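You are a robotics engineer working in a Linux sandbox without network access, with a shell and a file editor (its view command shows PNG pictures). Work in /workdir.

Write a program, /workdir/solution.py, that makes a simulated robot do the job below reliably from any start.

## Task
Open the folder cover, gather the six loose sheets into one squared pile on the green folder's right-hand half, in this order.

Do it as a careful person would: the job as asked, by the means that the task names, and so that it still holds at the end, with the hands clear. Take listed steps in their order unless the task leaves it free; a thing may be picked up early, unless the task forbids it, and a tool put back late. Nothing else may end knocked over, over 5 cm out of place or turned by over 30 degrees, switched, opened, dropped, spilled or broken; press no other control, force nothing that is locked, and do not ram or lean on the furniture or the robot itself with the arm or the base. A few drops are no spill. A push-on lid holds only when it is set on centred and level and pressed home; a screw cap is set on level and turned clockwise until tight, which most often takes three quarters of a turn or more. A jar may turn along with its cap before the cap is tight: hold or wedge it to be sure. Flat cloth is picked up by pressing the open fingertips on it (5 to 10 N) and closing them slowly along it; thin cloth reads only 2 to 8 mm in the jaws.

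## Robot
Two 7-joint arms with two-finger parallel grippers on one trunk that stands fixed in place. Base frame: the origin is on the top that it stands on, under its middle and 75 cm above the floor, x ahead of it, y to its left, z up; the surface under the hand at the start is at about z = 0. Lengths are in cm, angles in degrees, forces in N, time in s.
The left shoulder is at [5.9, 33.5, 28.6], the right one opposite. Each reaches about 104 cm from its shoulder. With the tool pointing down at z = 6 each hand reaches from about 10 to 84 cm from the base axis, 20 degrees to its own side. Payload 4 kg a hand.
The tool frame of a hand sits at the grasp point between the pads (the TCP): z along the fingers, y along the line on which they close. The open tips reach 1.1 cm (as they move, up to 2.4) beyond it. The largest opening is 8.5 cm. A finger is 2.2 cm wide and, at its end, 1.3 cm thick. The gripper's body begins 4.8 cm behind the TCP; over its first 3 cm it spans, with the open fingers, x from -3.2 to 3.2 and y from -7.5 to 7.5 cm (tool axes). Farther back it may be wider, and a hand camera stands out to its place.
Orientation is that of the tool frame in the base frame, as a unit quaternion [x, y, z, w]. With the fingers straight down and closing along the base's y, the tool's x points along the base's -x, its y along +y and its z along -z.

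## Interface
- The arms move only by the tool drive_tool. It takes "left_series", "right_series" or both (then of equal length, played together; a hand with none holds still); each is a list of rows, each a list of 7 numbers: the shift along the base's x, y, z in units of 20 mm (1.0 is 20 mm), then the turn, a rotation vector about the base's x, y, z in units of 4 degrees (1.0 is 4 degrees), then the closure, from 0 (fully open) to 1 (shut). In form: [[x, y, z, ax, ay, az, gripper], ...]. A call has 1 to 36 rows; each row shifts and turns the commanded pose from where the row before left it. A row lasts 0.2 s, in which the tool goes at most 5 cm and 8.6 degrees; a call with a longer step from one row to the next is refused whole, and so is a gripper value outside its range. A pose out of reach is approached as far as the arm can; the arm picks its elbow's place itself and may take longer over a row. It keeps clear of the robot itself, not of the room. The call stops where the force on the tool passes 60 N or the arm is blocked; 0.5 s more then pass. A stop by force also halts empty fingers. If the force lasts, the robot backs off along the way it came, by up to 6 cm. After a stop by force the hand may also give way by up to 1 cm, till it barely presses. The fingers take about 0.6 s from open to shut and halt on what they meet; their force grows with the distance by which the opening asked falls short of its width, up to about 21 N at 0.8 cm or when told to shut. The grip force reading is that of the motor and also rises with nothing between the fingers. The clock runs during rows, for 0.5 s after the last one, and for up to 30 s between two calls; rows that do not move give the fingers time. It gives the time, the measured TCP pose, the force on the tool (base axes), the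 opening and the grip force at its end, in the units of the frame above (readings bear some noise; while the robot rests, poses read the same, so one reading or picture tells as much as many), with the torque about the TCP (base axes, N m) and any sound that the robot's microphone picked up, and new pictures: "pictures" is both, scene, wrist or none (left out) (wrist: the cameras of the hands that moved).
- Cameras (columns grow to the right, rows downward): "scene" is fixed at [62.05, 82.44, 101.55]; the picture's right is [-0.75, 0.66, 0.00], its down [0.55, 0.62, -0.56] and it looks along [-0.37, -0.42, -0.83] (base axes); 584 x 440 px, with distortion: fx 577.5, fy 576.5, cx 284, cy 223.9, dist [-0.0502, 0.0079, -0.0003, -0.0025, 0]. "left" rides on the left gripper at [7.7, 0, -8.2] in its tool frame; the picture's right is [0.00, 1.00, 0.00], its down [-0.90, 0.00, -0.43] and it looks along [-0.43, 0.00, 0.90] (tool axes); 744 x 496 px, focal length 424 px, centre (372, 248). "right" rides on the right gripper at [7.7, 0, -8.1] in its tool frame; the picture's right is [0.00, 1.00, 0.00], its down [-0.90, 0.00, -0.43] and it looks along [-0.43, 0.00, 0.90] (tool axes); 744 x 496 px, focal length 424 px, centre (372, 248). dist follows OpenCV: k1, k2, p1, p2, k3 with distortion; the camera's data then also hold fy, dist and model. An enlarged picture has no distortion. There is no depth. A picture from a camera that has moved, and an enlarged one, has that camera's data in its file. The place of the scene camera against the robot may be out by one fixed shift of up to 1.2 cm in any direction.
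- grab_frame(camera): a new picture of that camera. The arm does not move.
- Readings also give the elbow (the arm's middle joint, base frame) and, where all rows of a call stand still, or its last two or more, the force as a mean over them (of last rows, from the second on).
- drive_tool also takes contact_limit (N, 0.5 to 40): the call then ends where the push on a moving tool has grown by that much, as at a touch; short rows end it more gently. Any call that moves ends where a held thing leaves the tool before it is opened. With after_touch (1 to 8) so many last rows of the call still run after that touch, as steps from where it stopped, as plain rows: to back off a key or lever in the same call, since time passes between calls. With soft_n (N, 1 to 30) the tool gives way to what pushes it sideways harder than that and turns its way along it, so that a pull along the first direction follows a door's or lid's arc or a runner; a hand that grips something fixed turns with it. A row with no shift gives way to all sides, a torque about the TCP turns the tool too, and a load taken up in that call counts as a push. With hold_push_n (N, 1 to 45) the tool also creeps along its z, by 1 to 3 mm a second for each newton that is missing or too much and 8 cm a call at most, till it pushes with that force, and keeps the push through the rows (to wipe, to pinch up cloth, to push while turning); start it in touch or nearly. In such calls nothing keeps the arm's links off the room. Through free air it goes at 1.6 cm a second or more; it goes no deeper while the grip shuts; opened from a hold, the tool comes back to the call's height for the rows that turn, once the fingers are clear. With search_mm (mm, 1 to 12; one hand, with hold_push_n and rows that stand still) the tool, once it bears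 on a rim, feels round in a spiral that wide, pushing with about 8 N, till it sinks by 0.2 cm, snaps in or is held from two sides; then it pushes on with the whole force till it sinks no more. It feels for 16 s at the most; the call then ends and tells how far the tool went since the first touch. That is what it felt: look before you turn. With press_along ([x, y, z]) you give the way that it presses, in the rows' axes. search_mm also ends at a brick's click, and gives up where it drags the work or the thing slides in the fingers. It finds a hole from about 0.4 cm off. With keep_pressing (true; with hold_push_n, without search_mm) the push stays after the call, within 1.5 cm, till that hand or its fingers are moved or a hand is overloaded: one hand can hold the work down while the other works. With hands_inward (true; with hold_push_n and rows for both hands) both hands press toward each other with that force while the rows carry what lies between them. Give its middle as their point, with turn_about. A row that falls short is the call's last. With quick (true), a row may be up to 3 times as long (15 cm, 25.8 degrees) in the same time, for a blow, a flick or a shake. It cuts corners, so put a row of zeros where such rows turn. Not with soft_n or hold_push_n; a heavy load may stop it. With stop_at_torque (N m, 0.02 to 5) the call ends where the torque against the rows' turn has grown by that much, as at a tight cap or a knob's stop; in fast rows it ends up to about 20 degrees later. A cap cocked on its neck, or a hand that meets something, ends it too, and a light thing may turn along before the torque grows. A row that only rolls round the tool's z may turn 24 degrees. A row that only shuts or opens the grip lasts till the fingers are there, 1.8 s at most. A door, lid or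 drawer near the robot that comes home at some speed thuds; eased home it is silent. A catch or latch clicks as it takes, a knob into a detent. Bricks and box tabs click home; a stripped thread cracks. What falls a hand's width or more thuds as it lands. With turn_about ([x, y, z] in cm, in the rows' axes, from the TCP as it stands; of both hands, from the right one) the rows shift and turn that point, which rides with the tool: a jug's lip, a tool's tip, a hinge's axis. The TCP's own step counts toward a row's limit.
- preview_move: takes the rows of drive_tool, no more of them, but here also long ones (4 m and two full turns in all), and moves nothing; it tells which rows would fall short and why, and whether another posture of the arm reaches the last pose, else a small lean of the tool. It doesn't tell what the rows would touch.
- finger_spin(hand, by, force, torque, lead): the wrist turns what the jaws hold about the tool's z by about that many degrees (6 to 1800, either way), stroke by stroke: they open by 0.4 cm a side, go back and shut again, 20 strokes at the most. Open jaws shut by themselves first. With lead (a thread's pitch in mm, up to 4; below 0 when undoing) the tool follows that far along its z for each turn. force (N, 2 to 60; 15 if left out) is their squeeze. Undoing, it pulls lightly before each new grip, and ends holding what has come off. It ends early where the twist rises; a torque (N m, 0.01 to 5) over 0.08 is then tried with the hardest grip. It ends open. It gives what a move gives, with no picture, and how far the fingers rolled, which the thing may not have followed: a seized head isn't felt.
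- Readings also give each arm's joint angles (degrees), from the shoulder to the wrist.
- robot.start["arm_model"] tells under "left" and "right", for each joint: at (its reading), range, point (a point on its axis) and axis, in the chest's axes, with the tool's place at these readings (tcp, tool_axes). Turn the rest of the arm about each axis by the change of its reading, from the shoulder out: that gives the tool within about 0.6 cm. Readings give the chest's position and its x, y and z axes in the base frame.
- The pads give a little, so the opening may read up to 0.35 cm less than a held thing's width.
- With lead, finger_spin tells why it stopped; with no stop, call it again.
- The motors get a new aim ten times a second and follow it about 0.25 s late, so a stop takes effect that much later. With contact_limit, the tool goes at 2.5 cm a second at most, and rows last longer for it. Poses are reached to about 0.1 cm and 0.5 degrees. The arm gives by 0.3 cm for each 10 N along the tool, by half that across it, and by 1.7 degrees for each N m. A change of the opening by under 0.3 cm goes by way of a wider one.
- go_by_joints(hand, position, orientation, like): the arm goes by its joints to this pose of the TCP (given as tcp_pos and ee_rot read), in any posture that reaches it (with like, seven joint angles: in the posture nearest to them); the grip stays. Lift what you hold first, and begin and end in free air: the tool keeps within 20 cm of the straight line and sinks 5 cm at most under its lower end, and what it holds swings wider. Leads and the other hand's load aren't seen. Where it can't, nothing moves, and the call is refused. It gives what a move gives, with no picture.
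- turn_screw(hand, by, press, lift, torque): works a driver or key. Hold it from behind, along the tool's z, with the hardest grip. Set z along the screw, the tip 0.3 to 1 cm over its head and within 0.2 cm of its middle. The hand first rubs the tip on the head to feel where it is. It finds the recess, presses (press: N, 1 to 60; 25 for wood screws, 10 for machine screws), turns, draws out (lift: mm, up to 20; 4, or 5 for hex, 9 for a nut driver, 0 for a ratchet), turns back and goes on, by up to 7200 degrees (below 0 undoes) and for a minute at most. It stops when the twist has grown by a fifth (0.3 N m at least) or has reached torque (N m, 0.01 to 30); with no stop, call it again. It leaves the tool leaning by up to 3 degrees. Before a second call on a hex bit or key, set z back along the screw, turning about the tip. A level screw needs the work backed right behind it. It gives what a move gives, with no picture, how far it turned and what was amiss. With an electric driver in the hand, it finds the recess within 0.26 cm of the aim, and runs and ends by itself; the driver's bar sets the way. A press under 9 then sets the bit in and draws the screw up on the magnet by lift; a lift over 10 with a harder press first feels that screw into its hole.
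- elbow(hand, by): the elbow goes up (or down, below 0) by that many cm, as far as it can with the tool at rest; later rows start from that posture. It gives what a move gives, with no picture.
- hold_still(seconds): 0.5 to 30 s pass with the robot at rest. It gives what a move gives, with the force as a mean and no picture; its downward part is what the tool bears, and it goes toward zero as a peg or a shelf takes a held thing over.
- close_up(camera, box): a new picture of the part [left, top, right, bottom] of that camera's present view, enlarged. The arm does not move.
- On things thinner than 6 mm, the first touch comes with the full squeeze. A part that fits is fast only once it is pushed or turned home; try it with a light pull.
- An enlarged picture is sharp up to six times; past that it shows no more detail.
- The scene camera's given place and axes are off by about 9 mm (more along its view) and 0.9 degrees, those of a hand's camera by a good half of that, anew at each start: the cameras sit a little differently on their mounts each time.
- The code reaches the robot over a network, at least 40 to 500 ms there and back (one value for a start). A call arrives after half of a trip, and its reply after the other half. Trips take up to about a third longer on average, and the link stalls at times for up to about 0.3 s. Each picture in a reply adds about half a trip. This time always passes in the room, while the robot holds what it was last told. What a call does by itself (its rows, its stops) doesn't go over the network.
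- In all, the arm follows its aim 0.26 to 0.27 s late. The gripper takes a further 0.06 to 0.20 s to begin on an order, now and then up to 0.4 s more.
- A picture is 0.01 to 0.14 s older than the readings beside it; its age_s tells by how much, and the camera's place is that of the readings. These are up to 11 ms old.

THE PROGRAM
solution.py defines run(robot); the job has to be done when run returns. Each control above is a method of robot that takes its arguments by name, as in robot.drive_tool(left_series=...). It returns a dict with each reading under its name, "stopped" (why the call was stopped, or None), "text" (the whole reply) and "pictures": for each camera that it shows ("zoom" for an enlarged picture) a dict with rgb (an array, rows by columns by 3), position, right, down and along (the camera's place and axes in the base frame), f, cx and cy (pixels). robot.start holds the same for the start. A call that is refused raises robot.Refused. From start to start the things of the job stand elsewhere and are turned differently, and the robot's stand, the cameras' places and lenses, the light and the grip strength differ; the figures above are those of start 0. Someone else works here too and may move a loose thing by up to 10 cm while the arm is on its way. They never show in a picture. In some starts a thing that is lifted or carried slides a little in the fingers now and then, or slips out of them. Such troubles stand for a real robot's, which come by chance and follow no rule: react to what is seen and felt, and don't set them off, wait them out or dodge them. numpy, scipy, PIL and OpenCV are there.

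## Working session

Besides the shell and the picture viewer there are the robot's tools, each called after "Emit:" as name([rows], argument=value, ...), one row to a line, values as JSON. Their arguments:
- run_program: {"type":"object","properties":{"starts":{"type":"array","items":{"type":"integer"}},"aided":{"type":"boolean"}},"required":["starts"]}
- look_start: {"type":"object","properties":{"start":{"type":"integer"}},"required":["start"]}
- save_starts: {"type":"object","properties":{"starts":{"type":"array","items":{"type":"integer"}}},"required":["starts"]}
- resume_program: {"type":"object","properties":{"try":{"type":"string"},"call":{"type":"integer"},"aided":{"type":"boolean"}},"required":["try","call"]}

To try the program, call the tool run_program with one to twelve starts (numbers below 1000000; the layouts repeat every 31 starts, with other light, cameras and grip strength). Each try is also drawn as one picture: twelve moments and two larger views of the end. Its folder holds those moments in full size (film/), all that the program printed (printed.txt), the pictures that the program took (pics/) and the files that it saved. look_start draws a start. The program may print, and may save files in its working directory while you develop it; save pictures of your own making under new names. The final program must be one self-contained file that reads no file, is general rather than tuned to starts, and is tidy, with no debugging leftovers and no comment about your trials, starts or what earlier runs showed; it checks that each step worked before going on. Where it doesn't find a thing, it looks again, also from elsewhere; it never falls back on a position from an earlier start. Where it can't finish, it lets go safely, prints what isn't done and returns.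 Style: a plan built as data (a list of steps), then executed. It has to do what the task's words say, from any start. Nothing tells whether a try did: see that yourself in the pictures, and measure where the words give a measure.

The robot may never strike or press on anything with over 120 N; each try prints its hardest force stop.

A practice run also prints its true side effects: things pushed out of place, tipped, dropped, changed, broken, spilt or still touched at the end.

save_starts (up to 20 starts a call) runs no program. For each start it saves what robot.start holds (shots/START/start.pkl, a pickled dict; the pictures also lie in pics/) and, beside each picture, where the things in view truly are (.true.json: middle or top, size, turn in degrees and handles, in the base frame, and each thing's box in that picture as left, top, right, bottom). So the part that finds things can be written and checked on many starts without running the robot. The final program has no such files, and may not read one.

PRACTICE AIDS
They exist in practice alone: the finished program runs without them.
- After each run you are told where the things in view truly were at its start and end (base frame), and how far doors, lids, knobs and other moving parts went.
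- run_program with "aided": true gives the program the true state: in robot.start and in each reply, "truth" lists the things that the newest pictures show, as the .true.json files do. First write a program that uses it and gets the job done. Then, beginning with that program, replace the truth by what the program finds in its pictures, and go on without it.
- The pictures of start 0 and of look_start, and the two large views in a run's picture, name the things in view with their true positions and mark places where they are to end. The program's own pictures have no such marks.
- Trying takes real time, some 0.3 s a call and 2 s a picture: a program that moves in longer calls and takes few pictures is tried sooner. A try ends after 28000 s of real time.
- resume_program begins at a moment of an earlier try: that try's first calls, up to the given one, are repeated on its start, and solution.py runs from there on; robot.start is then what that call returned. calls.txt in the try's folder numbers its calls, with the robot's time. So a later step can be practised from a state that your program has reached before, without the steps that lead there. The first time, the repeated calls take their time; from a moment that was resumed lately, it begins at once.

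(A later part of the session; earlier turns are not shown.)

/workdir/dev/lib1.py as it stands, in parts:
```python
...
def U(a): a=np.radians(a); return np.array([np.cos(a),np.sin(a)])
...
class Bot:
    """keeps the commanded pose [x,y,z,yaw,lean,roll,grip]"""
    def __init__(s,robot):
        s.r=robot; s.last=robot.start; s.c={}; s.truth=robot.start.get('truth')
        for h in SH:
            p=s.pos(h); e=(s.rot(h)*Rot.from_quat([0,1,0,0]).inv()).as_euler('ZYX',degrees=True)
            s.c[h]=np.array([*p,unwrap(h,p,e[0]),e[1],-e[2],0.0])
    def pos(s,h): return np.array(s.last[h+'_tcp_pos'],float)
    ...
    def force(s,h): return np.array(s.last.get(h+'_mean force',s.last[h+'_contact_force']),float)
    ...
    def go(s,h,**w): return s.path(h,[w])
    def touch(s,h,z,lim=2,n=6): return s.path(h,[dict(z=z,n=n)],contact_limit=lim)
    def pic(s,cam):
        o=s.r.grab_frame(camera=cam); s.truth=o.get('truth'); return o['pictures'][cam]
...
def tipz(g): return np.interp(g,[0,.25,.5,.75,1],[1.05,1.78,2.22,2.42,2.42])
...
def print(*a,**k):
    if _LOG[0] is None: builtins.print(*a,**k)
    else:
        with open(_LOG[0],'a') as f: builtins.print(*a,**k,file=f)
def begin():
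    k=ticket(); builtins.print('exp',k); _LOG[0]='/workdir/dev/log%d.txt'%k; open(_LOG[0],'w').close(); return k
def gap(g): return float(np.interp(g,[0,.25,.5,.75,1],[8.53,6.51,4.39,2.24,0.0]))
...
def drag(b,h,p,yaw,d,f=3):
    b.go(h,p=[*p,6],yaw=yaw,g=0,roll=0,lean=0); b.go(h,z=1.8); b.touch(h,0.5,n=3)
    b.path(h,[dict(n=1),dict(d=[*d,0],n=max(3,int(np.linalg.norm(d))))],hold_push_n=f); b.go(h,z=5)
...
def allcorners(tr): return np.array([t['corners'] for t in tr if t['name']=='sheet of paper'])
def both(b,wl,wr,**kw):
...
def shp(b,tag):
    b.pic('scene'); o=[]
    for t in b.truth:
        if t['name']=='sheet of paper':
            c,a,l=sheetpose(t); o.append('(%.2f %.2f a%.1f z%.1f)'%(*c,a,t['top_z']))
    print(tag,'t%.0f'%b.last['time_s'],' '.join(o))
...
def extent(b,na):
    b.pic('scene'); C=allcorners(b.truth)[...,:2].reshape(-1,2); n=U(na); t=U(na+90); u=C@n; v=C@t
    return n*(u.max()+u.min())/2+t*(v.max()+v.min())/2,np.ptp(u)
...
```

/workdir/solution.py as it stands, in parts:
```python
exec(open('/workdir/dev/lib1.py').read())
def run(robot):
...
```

Emit:
resume_program(try="014_start27", call=67, aided=true)

```text
start 27: the program crashed; ended at 127 s after 0 calls; force stops 0; side effects: none; picture: runs/016_start27/film.png
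truly, at the start (base frame, cm): folder cover middle [32.6, 42.4, 0.4], turned to -0.3 degrees (shut 0.0, open 180.0); sheet of paper middle [42.8, 11.5, 0.0]; sheet of paper middle [46.6, -3.3, 0.0]; sheet of paper middle [47.9, -24.7, 0.0]; sheet of paper middle [48.2, -14.6, 0.1]; sheet of paper middle [38.0, 3.5, 0.1]; sheet of paper middle [37.9, -17.2, 0.1]; green folder middle [32.6, 41.8, 0.3], turned -82.0 degrees; left monitor screen middle [63.5, 45.4, 25.3], turned to 0.0 degrees (shut 0.0, open 12.0); left monitor tilt joint middle [66.5, 45.6, 26.2], turned to 1.7 degrees (shut -5.0, open 22.0); left monitor height slide middle [69.2, 46.1, 26.3], slid to 4.82 (shut 0.0, open 10.0)
truly, at the end (base frame, cm): folder cover middle [32.6, 42.4, 0.4], turned to -0.3 degrees (shut 0.0, open 180.0); sheet of paper middle [37.5, 1.1, 0.0]; sheet of paper middle [37.4, 1.1, 0.1]; sheet of paper middle [37.5, 1.2, 0.1]; sheet of paper middle [37.7, 1.2, 0.1]; sheet of paper middle [37.3, 1.1, 0.2]; sheet of paper middle [37.5, 1.1, 0.2]; green folder middle [32.6, 41.8, 0.3], turned -82.0 degrees; right ctrl key middle [70.1, 1.9, 4.1], slid to -0.0 (shut 0.0, open 0.3); left key middle [70.1, -0.7, 4.1], slid to -0.0 (shut 0.0, open 0.3); menu key middle [70.1, 4.2, 4.1], slid to -0.0 (shut 0.0, open 0.3); down key middle [70.1, -2.6, 4.1], slid to -0.0 (shut 0.0, open 0.3); sym key middle [70.1, 6.6, 4.1], slid to -0.0 (shut 0.0, open 0.3); right key middle [70.1, -4.5, 4.1], slid to -0.0 (shut 0.0, open 0.3); right alt key middle [70.1, 9.0, 4.1], slid to -0.0 (shut 0.0, open 0.3); right shift key middle [71.9, 3.3, 3.6], slid to -0.0 (shut 0.0, open 0.3)
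truly, parts that move: folder cover turns from 0 (shut) to 180 (open) degrees: -0.3 at the start, -0.3 to -0.3 on the way, -0.3 at the end; left monitor screen turns from 0 (shut) to 12 (open) degrees: 0 at the start, 0 to 0 on the way, 0 at the end; left monitor tilt joint turns from -5 (shut) to 22 (open) degrees: 1.7 at the start, 1.7 to 1.7 on the way, 1.7 at the end; left monitor height slide slides from 0 (shut) to 100 (open) mm: 48.2 at the start, 48.2 to 48.2 on the way, 48.2 at the end; left monitor dimmer key slides from 0 (shut) to 2 (open) mm: -0 at the start, -0 to -0 on the way, -0 at the end; left monitor brighter key slides from 0 (shut) to 2 (open) mm: -0 at the start, -0 to -0 on the way, -0 at the end; left mouse right button slides from 0 (shut) to 1 (open) mm: -0 at the start, -0 to -0 on the way, -0 at the end; left mouse wheel turns from 0 (shut) to 360 (open) degrees: 0 at the start, 0 to 0 on the way, 0 at the end
Traceback (most recent call last):
  File "solution.py", line 3, in run
    b=Bot(robot); setlog(0)
  File "<string>", line 19, in __init__
  File "<string>", line 21, in pos
KeyError: 'left_tcp_pos'
```

```bash
cd /workdir; cut -c1-250 dev/log0.txt
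```

```text
tilt 8 in F [-0.45  6.27  1.27] p [31.71 51.74  2.64] cover -0.3 [31.6, 28.1, 0.3] 90.0 0
FR [-1.24 -3.02  5.38]
   up F [0.16 6.24 0.03] p [31.78 51.66  3.48] cover 1.6 [31.6, 28.0, 0.3] 90.0 0
   under F [-0.6  1.6 -0.3] p [31.65 51.    4.41] cover 8.3 [31.7, 28.0, 0.3] 90.0 0
   higher F [ 0.2  0.1 -0.2] p [31.62 49.   10.19] cover 22.5 [31.6, 27.6, 0.3] 90.0 0
   away F [ 0.4  0.7 -0.1] p [31.64 54.94 10.31] cover -0.3 [31.6, 27.6, 0.3] 90.0 0
later F [ 0.4  0.7 -0.1] p [31.64 54.94 10.31] cover -0.3 [31.6, 27.6, 0.3] 90.0 0
```

```bash
cd /workdir; python3 - <<'E'
s=open('dev/lib1.py').read()
s=s.replace("s.r=robot; s.last=robot.start; s.c={}","s.r=robot; s.last=robot.start if 'left_tcp_pos' in robot.start else robot.hold_still(seconds=0.5); s.c={}")
open('dev/lib1.py','w').write(s)
E
```

```text
(no output)
```

Emit:
resume_program(try="014_start27", call=67, aided=true)

```text
start 27: the program ran to its end; ended at 165 s after 36 calls; force stops 0; side effects: sheet is still touched; sheet is still touched; sheet is still touched; picture: runs/017_start27/film.png
truly, at the start (base frame, cm): folder cover middle [32.6, 42.4, 0.4], turned to -0.3 degrees (shut 0.0, open 180.0); sheet of paper middle [42.8, 11.5, 0.0]; sheet of paper middle [46.6, -3.3, 0.0]; sheet of paper middle [47.9, -24.7, 0.0]; sheet of paper middle [48.2, -14.6, 0.1]; sheet of paper middle [38.0, 3.5, 0.1]; sheet of paper middle [37.9, -17.2, 0.1]; green folder middle [32.6, 41.8, 0.3], turned -82.0 degrees; left monitor screen middle [63.5, 45.4, 25.3], turned to 0.0 degrees (shut 0.0, open 12.0); left monitor tilt joint middle [66.5, 45.6, 26.2], turned to 1.7 degrees (shut -5.0, open 22.0); left monitor height slide middle [69.2, 46.1, 26.3], slid to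 4.82 (shut 0.0, open 10.0)
truly, at the end (base frame, cm): folder cover middle [32.6, 42.4, 0.4], turned to -0.3 degrees (shut 0.0, open 180.0); sheet of paper middle [37.5, 0.2, 0.0]; sheet of paper middle [37.5, 0.9, 0.1]; sheet of paper middle [37.8, 1.0, 0.2]; sheet of paper middle [38.0, 1.1, 0.3]; sheet of paper middle [37.7, 1.1, 0.4]; sheet of paper middle [37.8, 1.0, 0.4]; green folder middle [32.6, 41.8, 0.3], turned -82.0 degrees; left mouse right button middle [64.0, 27.6, 2.2], slid to -0.0 (shut 0.0, open 0.1); left mouse wheel middle [65.0, 26.3, 1.9], turned to 0.0 degrees (shut 0.0, open 360.0); left mouse left button middle [66.6, 26.0, 2.2], slid to -0.0 (shut 0.0, open 0.1); left mouse cord middle [68.7, 13.2, -3.6]; space key middle [70.1, 16.1, 4.1], slid to -0.0 (shut 0.0, open 0.3); left computer mouse middle [66.8, 29.0, 1.6], turned -123.0 degrees; paper clip middle [45.3, -41.2, 1.2], turned 177.0 degrees; alt key middle [70.1, 23.1, 4.1], slid to -0.0 (shut 0.0, open 0.3)
truly, parts that move: folder cover turns from 0 (shut) to 180 (open) degrees: -0.3 at the start, -0.3 to -0.3 on the way, -0.3 at the end; left monitor screen turns from 0 (shut) to 12 (open) degrees: 0 at the start, 0 to 0 on the way, 0 at the end; left monitor tilt joint turns from -5 (shut) to 22 (open) degrees: 1.7 at the start, 1.7 to 1.7 on the way, 1.7 at the end; left monitor height slide slides from 0 (shut) to 100 (open) mm: 48.2 at the start, 48.2 to 48.2 on the way, 48.2 at the end; space key slides from 0 (shut) to 3 (open) mm: -0 at the start, -0 to -0 on the way, -0 at the end; alt key slides from 0 (shut) to 3 (open) mm: -0 at the start, -0 to -0 on the way, -0 at the end; left mouse wheel turns from 0 (shut) to 360 (open) degrees: 0 at the start, 0 to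 0 on the way, 0 at the end; left mouse left button slides from 0 (shut) to 1 (open) mm: -0 at the start, -0 to -0 on the way, -0 at the end
```

```bash
cd /workdir; cut -c1-250 dev/log0.txt; ls runs/017*/pics | grep left
```

```text
start t128 (37.55 1.05 a-1.0 z0.1) (37.35 1.10 a1.2 z0.1) (37.55 1.25 a-1.7 z0.2) (37.70 1.20 a0.4 z0.2) (37.32 1.15 a0.6 z0.3) (37.45 1.15 a2.5 z0.3)
e0 gap21.3 t141 (37.50 1.05 a-1.0 z0.1) (37.35 1.10 a1.2 z0.1) (37.55 1.20 a-1.5 z0.2) (37.65 1.10 a0.4 z0.2) (37.30 1.10 a0.8 z0.3) (37.42 1.10 a2.3 z0.8)
e1.5 gap21.3 t143 (37.38 1.40 a-5.6 z2.3) (37.22 1.42 a-3.8 z2.3) (37.50 1.42 a-6.7 z2.4) (37.65 1.27 a-4.4 z2.4) (37.23 1.23 a-4.2 z2.5) (37.38 1.23 a-2.6 z2.7)
e3 gap21.3 t145 (37.65 1.40 a-13.4 z5.1) (37.50 1.48 a-11.6 z5.1) (37.82 1.42 a-14.7 z5.4) (37.92 1.27 a-12.5 z5.4) (37.53 1.33 a-11.9 z5.5) (37.65 1.15 a-10.0 z5.5)
e1.5 gap21.3 t147 (37.38 1.47 a-5.7 z2.8) (37.25 1.48 a-4.0 z2.8) (37.52 1.53 a-7.1 z2.9) (37.67 1.37 a-5.0 z3.0) (37.25 1.37 a-4.4 z3.0) (37.42 1.25 a-2.7 z3.1)
e0 gap21.3 t149 (37.70 1.15 a0.2 z0.1) (37.57 1.12 a2.0 z0.9) (37.83 1.10 a-1.2 z0.8) (37.97 1.02 a0.5 z0.9) (37.60 1.03 a0.9 z0.9) (37.80 1.23 a2.8 z1.9)
e-1.5 gap21.3 t151 (37.65 0.95 a6.8 z3.4) (37.55 0.98 a8.9 z3.9) (37.80 0.93 a5.9 z3.9) (38.00 0.90 a7.4 z3.9) (37.62 0.90 a7.8 z4.0) (37.83 0.85 a9.4 z4.6)
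e-1.5 gap24 t152 (37.48 1.10 a7.7 z0.1) (37.38 1.10 a10.3 z0.1) (37.65 1.10 a7.4 z0.2) (37.83 1.07 a8.8 z0.2) (37.45 1.05 a9.3 z0.3) (37.65 1.15 a11.5 z0.3)
e0 gap21.0 t154 (37.55 1.25 a2.1 z1.1) (37.43 1.38 a4.0 z1.9) (37.73 1.33 a1.3 z1.9) (37.90 1.27 a2.6 z2.0) (37.50 1.27 a3.0 z2.0) (37.73 1.45 a4.5 z2.2)
e2 gap21.0 t156 (37.58 1.55 a-4.9 z3.6) (37.50 1.58 a-2.8 z3.8) (37.73 1.60 a-5.1 z4.3) (37.88 1.50 a-3.8 z4.6) (37.50 1.50 a-3.4 z4.7) (37.77 1.40 a-2.2 z4.9)
e2 gap24 t158 (37.75 1.12 a-8.4 z0.1) (37.70 1.13 a-6.3 z0.1) (37.88 1.15 a-8.9 z0.2) (38.02 1.08 a-7.3 z0.2) (37.68 1.13 a-6.9 z0.3) (37.95 1.00 a-5.6 z0.3)
e0 gap24 t159 (37.75 1.12 a-8.4 z0.1) (37.70 1.13 a-6.3 z0.1) (37.88 1.15 a-8.9 z0.2) (38.02 1.08 a-7.3 z0.2) (37.68 1.13 a-6.9 z0.3) (37.92 1.00 a-5.6 z0.3)
e0 gap21.0 t161 (37.98 0.80 a-6.0 z2.5) (37.72 1.23 a-3.8 z2.9) (38.05 1.02 a-6.2 z3.2) (38.17 1.13 a-4.6 z3.2) (37.80 1.15 a-4.1 z3.3) (38.02 1.20 a-2.7 z3.3)
e2 gap21.0 t163 (37.90 0.65 a-13.0 z7.1) (37.92 1.25 a-10.8 z7.6) (38.35 0.97 a-13.2 z8.4) (38.50 1.10 a-12.0 z8.4) (38.15 1.25 a-11.3 z8.6) (38.33 1.20 a-10.2 z8.6)
e2 gap24 t164 (37.55 0.20 a-16.1 z0.1) (37.50 0.93 a-14.3 z0.1) (37.88 1.05 a-17.9 z0.9) (38.02 1.08 a-16.4 z1.1) (37.70 1.12 a-15.8 z1.1) (37.83 1.05 a-14.4 z1.1)
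101_left.json
101_left.png
```

```bash
cd /workdir; cat >> dev/lib1.py <<'E'
def place(b,c,na,half,g):
    n=U(na); z=tipz(g)+0.7
    both(b,[dict(z=max(b.c[L][2],5)),dict(p=[*(c+n*(half+1.1)),5],yaw=na+180,g=g),dict(z=z)],[dict(z=max(b.c[R][2],5)),dict(p=[*(c-n*(half+1.1)),5],yaw=na,g=g),dict(z=z)])
    both(b,[dict(z=z-0.55,n=2)],[dict(z=z-0.55,n=2)]); both(b,[dict(n=6)],[dict(n=6)],hold_push_n=4)
def spread(b,c,na,half,g0,over,f=5,dg=0.06,tag='spread'):
    n=U(na); R2=(half-over)**2+5.07**2; gs=np.linspace(g0,0,int(round(g0/dg))+1)
    y=lambda g:np.sqrt(R2-(gap(g)/2+0.8)**2)+1.1
    k=max(3,int(abs((b.pos(L)[:2]-c)@n-y(g0))/0.5))
    W=[[dict(p=[*(c+s*n*y(g0))],n=k)]+[dict(p=[*(c+s*n*y(g))],d=[0,0,tipz(g)-tipz(gp)],g=g,n=1) for gp,g in zip(gs,gs[1:])]+[dict(n=2)] for s in (1,-1)]
    both(b,*W,hold_push_n=f); shp(b,'%s %d over%s'%(tag,na,over)); print('    ',b.pos(L),b.force(L),b.pos(R),b.force(R),b.last['left_opening'])
def back(b,na,d=1.0,z=5):
    n=U(na); both(b,[dict(d=[*(n*d),0.2],n=2),dict(z=z)],[dict(d=[*(-n*d),0.2],n=2),dict(z=z)])
E
cat > solution.py <<'E'
exec(open('/workdir/dev/lib1.py').read())
def squeeze(b,robot,g0,over,arch):
    b.go(L,p=[35,35,30],yaw=-90)
    b.go(R,p=[42,-20,25],yaw=-90); drag(b,R,[46,-31],-97,[-1,3.5]); shp(b,'dragged')
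    C=allcorners(b.truth); yl=C[...,1].max()+1.8
    both(b,[dict(p=[41,yl,5],yaw=-90)],[dict(p=[41,-34.6,5],yaw=-90)])
    b.go(L,z=1.7); b.touch(L,0.5,n=3); b.go(R,z=1.7); b.touch(R,0.5,n=3)
    d=(yl+34.6-2.2-26)/2
    both(b,[dict(n=1),dict(d=[0,-d,0],n=20)],[dict(n=1),dict(d=[0,d,0],n=20)],hold_push_n=3); shp(b,'squeezed'); c=(b.pos(L)+b.pos(R))[:2]/2; back(b,90)
    place(b,c,90,14,g0); spread(b,c,90,10.5,g0,over); back(b,90,1.5); shp(b,'free')
    b.go(R,p=[20,-15,8]); c,w=extent(b,0); drag(b,L,c,-90,np.array([38,0])-c,f=4); shp(b,'centred'); b.go(L,p=[55,5,8])
    c,w=extent(b,0); place(b,c,0,w/2+1,0)
    both(b,[dict(p=c+[16.7,0],n=12)],[dict(p=c-[16.7,0],n=12)],hold_push_n=3); shp(b,'x'); back(b,0)
    place(b,c,0,16.8,g0); spread(b,c,0,14.85,g0,over); back(b,0)
    c,w=extent(b,90); place(b,c,90,w/2+1.5,g0); spread(b,c,90,10.5,g0,over); back(b,90); shp(b,'free')
    place(b,c,90,11.5,0)
    both(b,[dict(p=c+[0,11.6-arch],n=8),dict(n=2)],[dict(p=c-[0,11.6-arch],n=8),dict(n=2)],hold_push_n=4); shp(b,'arch'); b.pic(L)
    both(b,[dict(d=[0,0,2],n=6)],[dict(d=[0,0,2],n=6)]); shp(b,'lifted'); b.pic(L); print([ (np.array(t['corners'])[:,2].tolist()) for t in b.truth if t['name']=='sheet of paper'])
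    both(b,[dict(d=[0,8,0],n=6),dict(d=[0,0,-1.5],n=4)],[dict(d=[0,8,0],n=6),dict(d=[0,0,-1.5],n=4)]); shp(b,'moved'); print([ (np.array(t['corners'])[:,2].tolist()) for t in b.truth if t['name']=='sheet of paper'])
    both(b,[dict(d=[0,arch+0.8,0],n=8),dict(z=20)],[dict(d=[0,-arch-0.8,0],n=8),dict(z=20)]); shp(b,'end'); b.pic(L)
def run(robot):
    b=Bot(robot); k=begin()
    squeeze(b,robot,*[(0.6,0.1,0.6),(0.36,0.0,1.0)][k])
E
echo -n 0 > dev/counter
```

```text
(no output)
```

Emit:
run_program(starts=[27,9], aided=true)

```text
start 27: the program ran to its end; ended at 121 s after 67 calls; force stops 0; side effects: none; picture: runs/018_start27/film.png
truly, at the start (base frame, cm): folder cover middle [32.6, 42.4, 0.4], turned to -0.3 degrees (shut 0.0, open 180.0); sheet of paper middle [42.8, 11.5, 0.0]; sheet of paper middle [46.6, -3.3, 0.0]; sheet of paper middle [47.9, -24.7, 0.0]; sheet of paper middle [48.2, -14.6, 0.1]; sheet of paper middle [38.0, 3.5, 0.1]; sheet of paper middle [37.9, -17.2, 0.1]; green folder middle [32.6, 41.8, 0.3], turned -82.0 degrees; left monitor screen middle [63.5, 45.4, 25.3], turned to 0.0 degrees (shut 0.0, open 12.0); left monitor tilt joint middle [66.5, 45.6, 26.2], turned to 1.7 degrees (shut -5.0, open 22.0); left monitor height slide middle [69.2, 46.1, 26.3], slid to 4.82 (shut 0.0, open 10.0)
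truly, at the end (base frame, cm): folder cover middle [32.6, 42.4, 0.4], turned to -0.3 degrees (shut 0.0, open 180.0); sheet of paper middle [37.6, -1.6, 0.0]; sheet of paper middle [37.8, -0.6, 0.1]; sheet of paper middle [37.9, 6.2, 0.1]; sheet of paper middle [37.9, 7.0, 0.1]; sheet of paper middle [37.8, 7.0, 0.2]; sheet of paper middle [37.9, 7.0, 0.2]; green folder middle [32.6, 41.8, 0.3], turned -82.0 degrees; left mouse right button middle [64.0, 27.6, 2.2], slid to -0.0 (shut 0.0, open 0.1); left mouse wheel middle [65.0, 26.3, 1.9], turned to 0.0 degrees (shut 0.0, open 360.0); left mouse left button middle [66.6, 26.0, 2.2], slid to -0.0 (shut 0.0, open 0.1); left computer mouse middle [66.8, 29.0, 1.6], turned -123.0 degrees; right key middle [70.1, -4.5, 4.1], slid to -0.0 (shut 0.0, open 0.3); keypad zero key middle [70.1, -7.8, 4.1], slid to -0.0 (shut 0.0, open 0.3); alt key middle [70.1, 23.1, 4.1], slid to -0.0 (shut 0.0, open 0.3); space key middle [70.1, 16.1, 4.1], slid to -0.0 (shut 0.0, open 0.3)
truly, parts that move: folder cover turns from 0 (shut) to 180 (open) degrees: -0.3 at the start, -0.3 to -0.3 on the way, -0.3 at the end; left monitor screen turns from 0 (shut) to 12 (open) degrees: 0 at the start, 0 to 0 on the way, 0 at the end; left monitor tilt joint turns from -5 (shut) to 22 (open) degrees: 1.7 at the start, 1.7 to 1.7 on the way, 1.7 at the end; left monitor height slide slides from 0 (shut) to 100 (open) mm: 48.2 at the start, 48.2 to 48.2 on the way, 48.2 at the end; left monitor dimmer key slides from 0 (shut) to 2 (open) mm: -0 at the start, -0 to -0 on the way, -0 at the end; left monitor brighter key slides from 0 (shut) to 2 (open) mm: -0 at the start, -0 to -0 on the way, -0 at the end; left mouse right button slides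 from 0 (shut) to 1 (open) mm: -0 at the start, -0 to -0 on the way, -0 at the end; left mouse wheel turns from 0 (shut) to 360 (open) degrees: 0 at the start, 0 to 0 on the way, 0 at the end
exp 0

start 9: the program ran to its end; ended at 109 s after 67 calls; force stops 0; side effects: none; picture: runs/018_start9/film.png
truly, at the start (base frame, cm): folder cover middle [31.5, 40.2, 0.4], turned to -0.3 degrees (shut 0.0, open 180.0); sheet of paper middle [42.8, 11.5, 0.0]; sheet of paper middle [46.6, -3.3, 0.0]; sheet of paper middle [47.9, -24.7, 0.0]; sheet of paper middle [48.2, -14.6, 0.1]; sheet of paper middle [38.0, 3.5, 0.1]; sheet of paper middle [37.9, -17.2, 0.1]; green folder middle [31.5, 40.8, 0.3], turned 90.0 degrees; left monitor power key middle [62.6, 22.7, 12.5], slid to -0.0 (shut 0.0, open 0.2); left monitor brighter key middle [62.4, 25.3, 12.5], slid to -0.0 (shut 0.0, open 0.2); left monitor screen middle [63.5, 45.4, 25.3], turned to 0.0 degrees (shut 0.0, open 12.0); left monitor dimmer key middle [62.3, 27.5, 12.5], slid to -0.0 (shut 0.0, open 0.2)
truly, at the end (base frame, cm): folder cover middle [31.5, 40.2, 0.4], turned to -0.3 degrees (shut 0.0, open 180.0); sheet of paper middle [36.8, 7.0, 0.0]; sheet of paper middle [37.4, 6.6, 0.1]; sheet of paper middle [37.2, 6.6, 0.1]; sheet of paper middle [37.4, 7.7, 0.1]; sheet of paper middle [37.3, 7.7, 0.2]; sheet of paper middle [37.4, 7.7, 0.2]; green folder middle [31.5, 40.8, 0.3], turned 90.0 degrees; left monitor power key middle [62.6, 22.7, 12.5], slid to -0.0 (shut 0.0, open 0.2); left monitor brighter key middle [62.4, 25.3, 12.5], slid to -0.0 (shut 0.0, open 0.2); left monitor dimmer key middle [62.3, 27.5, 12.5], slid to -0.0 (shut 0.0, open 0.2); left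 mouse right button middle [64.0, 27.6, 2.2], slid to -0.0 (shut 0.0, open 0.1); left mouse left button middle [66.6, 26.0, 2.2], slid to -0.0 (shut 0.0, open 0.1); left computer mouse middle [66.8, 29.0, 1.6], turned -123.0 degrees; right key middle [70.1, -4.5, 4.1], slid to -0.0 (shut 0.0, open 0.3); down key middle [70.1, -2.6, 4.1], slid to -0.0 (shut 0.0, open 0.3)
truly, parts that move: folder cover turns from 0 (shut) to 180 (open) degrees: -0.3 at the start, -0.3 to -0.3 on the way, -0.3 at the end; left monitor power key slides from 0 (shut) to 2 (open) mm: -0 at the start, -0 to -0 on the way, -0 at the end; left monitor brighter key slides from 0 (shut) to 2 (open) mm: -0 at the start, -0 to -0 on the way, -0 at the end; left monitor screen turns from 0 (shut) to 12 (open) degrees: 0 at the start, 0 to 0 on the way, 0 at the end; left monitor dimmer key slides from 0 (shut) to 2 (open) mm: -0 at the start, -0 to -0 on the way, -0 at the end; left mouse right button slides from 0 (shut) to 1 (open) mm: -0 at the start, -0 to -0 on the way, -0 at the end; left mouse wheel turns from 0 (shut) to 360 (open) degrees: 0 at the start, 0 to 0 on the way, 0 at the end; left mouse left button slides from 0 (shut) to 1 (open) mm: -0 at the start, -0 to -0 on the way, -0 at the end
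exp 1
```

```bash
cd /workdir; cut -c1-250 dev/log0.txt; echo; cut -c1-250 dev/log1.txt
```

```text
dragged t13 (42.65 12.82 a8.8 z0.1) (46.25 -2.00 a11.3 z0.1) (47.02 -21.25 a-7.0 z0.1) (47.70 -12.77 a2.4 z0.1) (37.70 4.85 a1.4 z0.2) (37.40 -15.35 a2.5 z0.2)
squeezed t24 (41.00 -1.35 a0.2 z0.1) (44.40 -2.55 a17.5 z0.1) (45.80 -5.85 a-0.2 z0.2) (45.70 -1.75 a11.8 z0.2) (34.55 -1.30 a0.0 z0.3) (36.02 -5.42 a12.7 z0.3)
spread 90 over0.1 t43 (41.33 -3.45 a-1.9 z1.2) (44.97 -3.45 a9.3 z1.3) (46.38 -3.70 a-1.4 z1.4) (46.25 -3.70 a2.3 z1.6) (33.50 -3.58 a-0.7 z2.1) (35.65 -3.83 a1.1 z2.2)
     [41.07  8.02  1.26] [-0.49  1.52  4.93] [ 41.07 -15.22   1.12] [-0.56 -1.4   4.75] 8.48
free t45 (41.15 -3.80 a-0.8 z0.1) (44.80 -3.73 a10.6 z0.2) (46.25 -3.95 a-0.2 z0.2) (46.10 -3.93 a3.6 z0.2) (33.30 -4.25 a0.6 z0.3) (35.40 -4.85 a2.1 z0.3)
centred t54 (39.00 -0.15 a-1.0 z0.1) (42.60 -0.10 a10.5 z0.2) (44.10 -0.35 a-0.2 z0.2) (43.92 -0.32 a3.4 z0.2) (31.10 -0.60 a0.4 z0.3) (33.20 -1.15 a1.9 z0.3)
x t70 (37.00 -0.05 a0.2 z0.1) (38.03 -0.27 a10.3 z2.1) (38.90 -0.60 a-0.2 z2.2) (38.72 -0.55 a3.3 z2.2) (36.92 -0.85 a0.2 z2.3) (38.73 -1.45 a1.8 z2.3)
spread 0 over0.1 t82 (37.88 -0.52 a-0.1 z1.1) (37.77 -0.45 a1.0 z1.1) (37.85 -0.12 a0.1 z1.2) (37.80 -0.30 a0.4 z1.2) (37.85 -1.02 a0.1 z1.3) (37.85 -1.72 a0.1 z1.3)
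     [5.364e+01 4.000e-02 1.210e+00] [ 1.54 -0.1   5.09] [21.95 -0.15  1.08] [-2.65 -2.09  5.25] 8.51
spread 90 over0.1 t104 (37.80 -1.05 a-0.2 z0.1) (37.70 -1.05 a0.8 z0.8) (37.80 -0.95 a0.0 z1.0) (37.75 -1.05 a0.4 z1.0) (37.70 -0.98 a0.1 z1.1) (37.80 -0.98 a0.1 z1.2)
     [37.68 10.71  1.14] [-1.13  3.72  5.66] [ 37.6  -12.53   1.08] [ 0.13 -2.5   6.16] 8.52
free t105 (37.77 -1.55 a-0.2 z0.1) (37.70 -1.50 a0.8 z0.2) (37.75 -1.35 a-0.2 z0.2) (37.75 -1.40 a0.4 z0.2) (37.70 -1.35 a0.2 z0.3) (37.75 -1.35 a0.2 z0.3)
arch t112 (37.88 -0.98 a-0.7 z3.5) (37.83 -0.95 a0.0 z3.6) (37.95 -1.00 a-0.4 z3.6) (37.90 -1.00 a-0.2 z3.6) (37.85 -0.98 a-0.3 z3.7) (37.90 -0.98 a-0.3 z3.7)
lifted t114 (37.60 -1.55 a-1.4 z0.1) (37.70 -0.97 a0.3 z5.6) (37.80 -0.95 a0.0 z5.7) (37.77 -0.98 a0.1 z5.7) (37.70 -0.98 a0.1 z5.8) (37.80 -0.98 a0.1 z5.8)
[[0.0, 0.0, 0.0, 0.1], [2.0, 2.1, 1.9, 1.9], [2.0, 2.7, 1.9, 2.0], [2.1, 2.8, 2.0, 2.1], [2.2, 2.9, 2.1, 2.1], [2.2, 2.9, 2.1, 2.2]]
moved t117 (37.60 -1.62 a-1.4 z0.1) (37.80 -0.65 a0.2 z0.2) (37.95 6.25 a-0.6 z0.2) (37.77 7.02 a-0.5 z4.2) (37.75 7.02 a-0.7 z4.2) (37.77 7.02 a-0.5 z4.3)
[[0.0, 0.0, 0.0, 0.1], [0.1, 0.0, 0.1, 0.1], [0.1, 0.0, 0.1, 0.2], [0.8, 0.8, 0.9, 0.5], [0.9, 0.8, 1.0, 0.6], [0.9, 0.9, 1.0, 0.7]]
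end t120 (37.60 -1.63 a-1.3 z0.1) (37.80 -0.65 a0.2 z0.1) (37.95 6.25 a-0.6 z0.2) (37.85 7.00 a0.0 z0.2) (37.85 7.00 a0.0 z0.3) (37.85 7.03 a0.1 z0.3)

dragged t13 (42.65 12.62 a8.8 z0.1) (46.30 -2.20 a11.3 z0.1) (46.90 -21.15 a-7.6 z0.1) (47.65 -12.88 a1.8 z0.1) (37.77 4.70 a1.2 z0.2) (37.35 -15.35 a1.7 z0.2)
squeezed t25 (40.95 -1.35 a0.2 z0.1) (44.25 -3.27 a15.7 z0.1) (45.50 -6.05 a-0.2 z0.2) (45.67 -1.70 a10.9 z0.2) (34.65 -1.40 a0.0 z0.3) (35.68 -5.80 a12.2 z0.4)
spread 90 over0.0 t39 (40.52 -3.35 a-1.7 z0.1) (44.42 -2.95 a5.4 z0.5) (45.38 -3.72 a-1.8 z0.7) (45.57 -3.43 a2.0 z1.0) (33.45 -2.98 a-3.6 z1.1) (35.27 -3.92 a2.6 z2.9)
     [41.1   7.95  1.14] [-0.15  1.91  4.73] [ 40.97 -15.47   1.09] [-0.53 -2.51  4.69] 8.5
free t40 (40.33 -2.05 a-1.7 z0.1) (44.23 -1.70 a5.6 z0.2) (45.15 -2.55 a-2.1 z0.2) (45.20 -2.40 a0.8 z0.3) (33.15 -1.70 a-4.4 z0.3) (34.90 -2.80 a1.5 z0.4)
centred t50 (39.45 -0.45 a-1.7 z0.1) (43.38 -0.10 a5.6 z0.2) (44.33 -0.95 a-2.1 z0.2) (44.40 -0.80 a0.8 z0.3) (32.30 -0.13 a-4.5 z0.3) (34.05 -1.20 a1.5 z0.4)
x t66 (37.30 -0.40 a0.0 z0.1) (38.05 -0.15 a6.4 z0.2) (38.55 -1.03 a-1.6 z0.2) (38.62 -0.90 a1.2 z0.2) (37.30 0.72 a0.1 z0.3) (38.15 -0.02 a5.3 z0.3)
spread 0 over0.0 t75 (37.77 -0.35 a-2.9 z0.1) (38.12 -0.02 a0.7 z0.6) (38.02 -0.45 a-1.0 z0.7) (38.10 -0.48 a0.5 z0.7) (38.10 0.98 a-0.1 z0.8) (38.10 0.20 a0.4 z0.9)
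     [ 5.415e+01 -2.000e-02  1.150e+00] [ 1.31 -0.39  4.81] [21.94  0.11  1.28] [-1.77 -0.41  6.03] 8.54
spread 90 over0.0 t91 (37.35 -0.35 a-2.9 z0.6) (37.67 -0.05 a0.6 z0.7) (37.62 -0.40 a-1.2 z0.7) (37.57 -0.35 a-0.6 z0.8) (37.58 -0.15 a0.2 z0.8) (37.60 -0.15 a0.2 z0.9)
     [37.25 11.46  1.08] [-0.56  3.33  4.56] [ 37.09 -11.83   1.31] [-0.21 -1.47  5.57] 8.53
free t92 (37.38 -1.03 a-3.0 z0.1) (37.72 -0.70 a0.4 z0.2) (37.67 -1.07 a-1.4 z0.2) (37.60 -1.08 a-0.7 z0.2) (37.60 -0.80 a0.0 z0.3) (37.65 -0.88 a-0.1 z0.3)
arch t99 (37.10 -0.17 a-2.4 z4.2) (37.45 -0.17 a-0.7 z4.3) (37.35 -0.22 a-1.4 z4.6) (37.38 -0.20 a-1.0 z4.7) (37.30 -0.23 a-0.9 z4.7) (37.33 -0.20 a-1.0 z4.8)
lifted t102 (37.05 -0.18 a-1.4 z6.0) (37.40 -0.15 a-0.2 z6.5) (37.33 -0.20 a-0.8 z6.7) (37.33 -0.20 a-0.2 z6.8) (37.27 -0.17 a-0.3 z6.8) (37.30 -0.17 a-0.5 z6.9)
[[2.2, 1.4, 2.5, 1.2], [1.9, 2.0, 2.6, 2.3], [2.2, 2.3, 3.1, 2.4], [2.6, 2.2, 3.2, 2.4], [2.7, 2.3, 3.3, 2.4], [2.8, 2.4, 3.3, 2.5]]
moved t105 (36.75 6.95 a-4.6 z0.1) (37.40 6.65 a-0.2 z0.2) (37.20 6.55 a-0.2 z0.3) (37.35 7.77 a0.1 z5.4) (37.27 7.77 a0.1 z5.5) (37.35 7.77 a0.1 z5.5)
[[0.0, 0.0, 0.0, 0.0], [0.1, 0.0, 0.1, 0.0], [0.1, 0.1, 0.1, 0.1], [0.5, 0.8, 1.6, 1.3], [0.6, 0.9, 1.7, 1.3], [0.7, 1.0, 1.8, 1.4]]
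end t109 (36.75 7.00 a-4.6 z0.1) (37.40 6.65 a-0.2 z0.2) (37.20 6.55 a-0.2 z0.2) (37.35 7.70 a0.0 z0.2) (37.30 7.70 a0.0 z0.3) (37.35 7.70 a0.0 z0.3)
```

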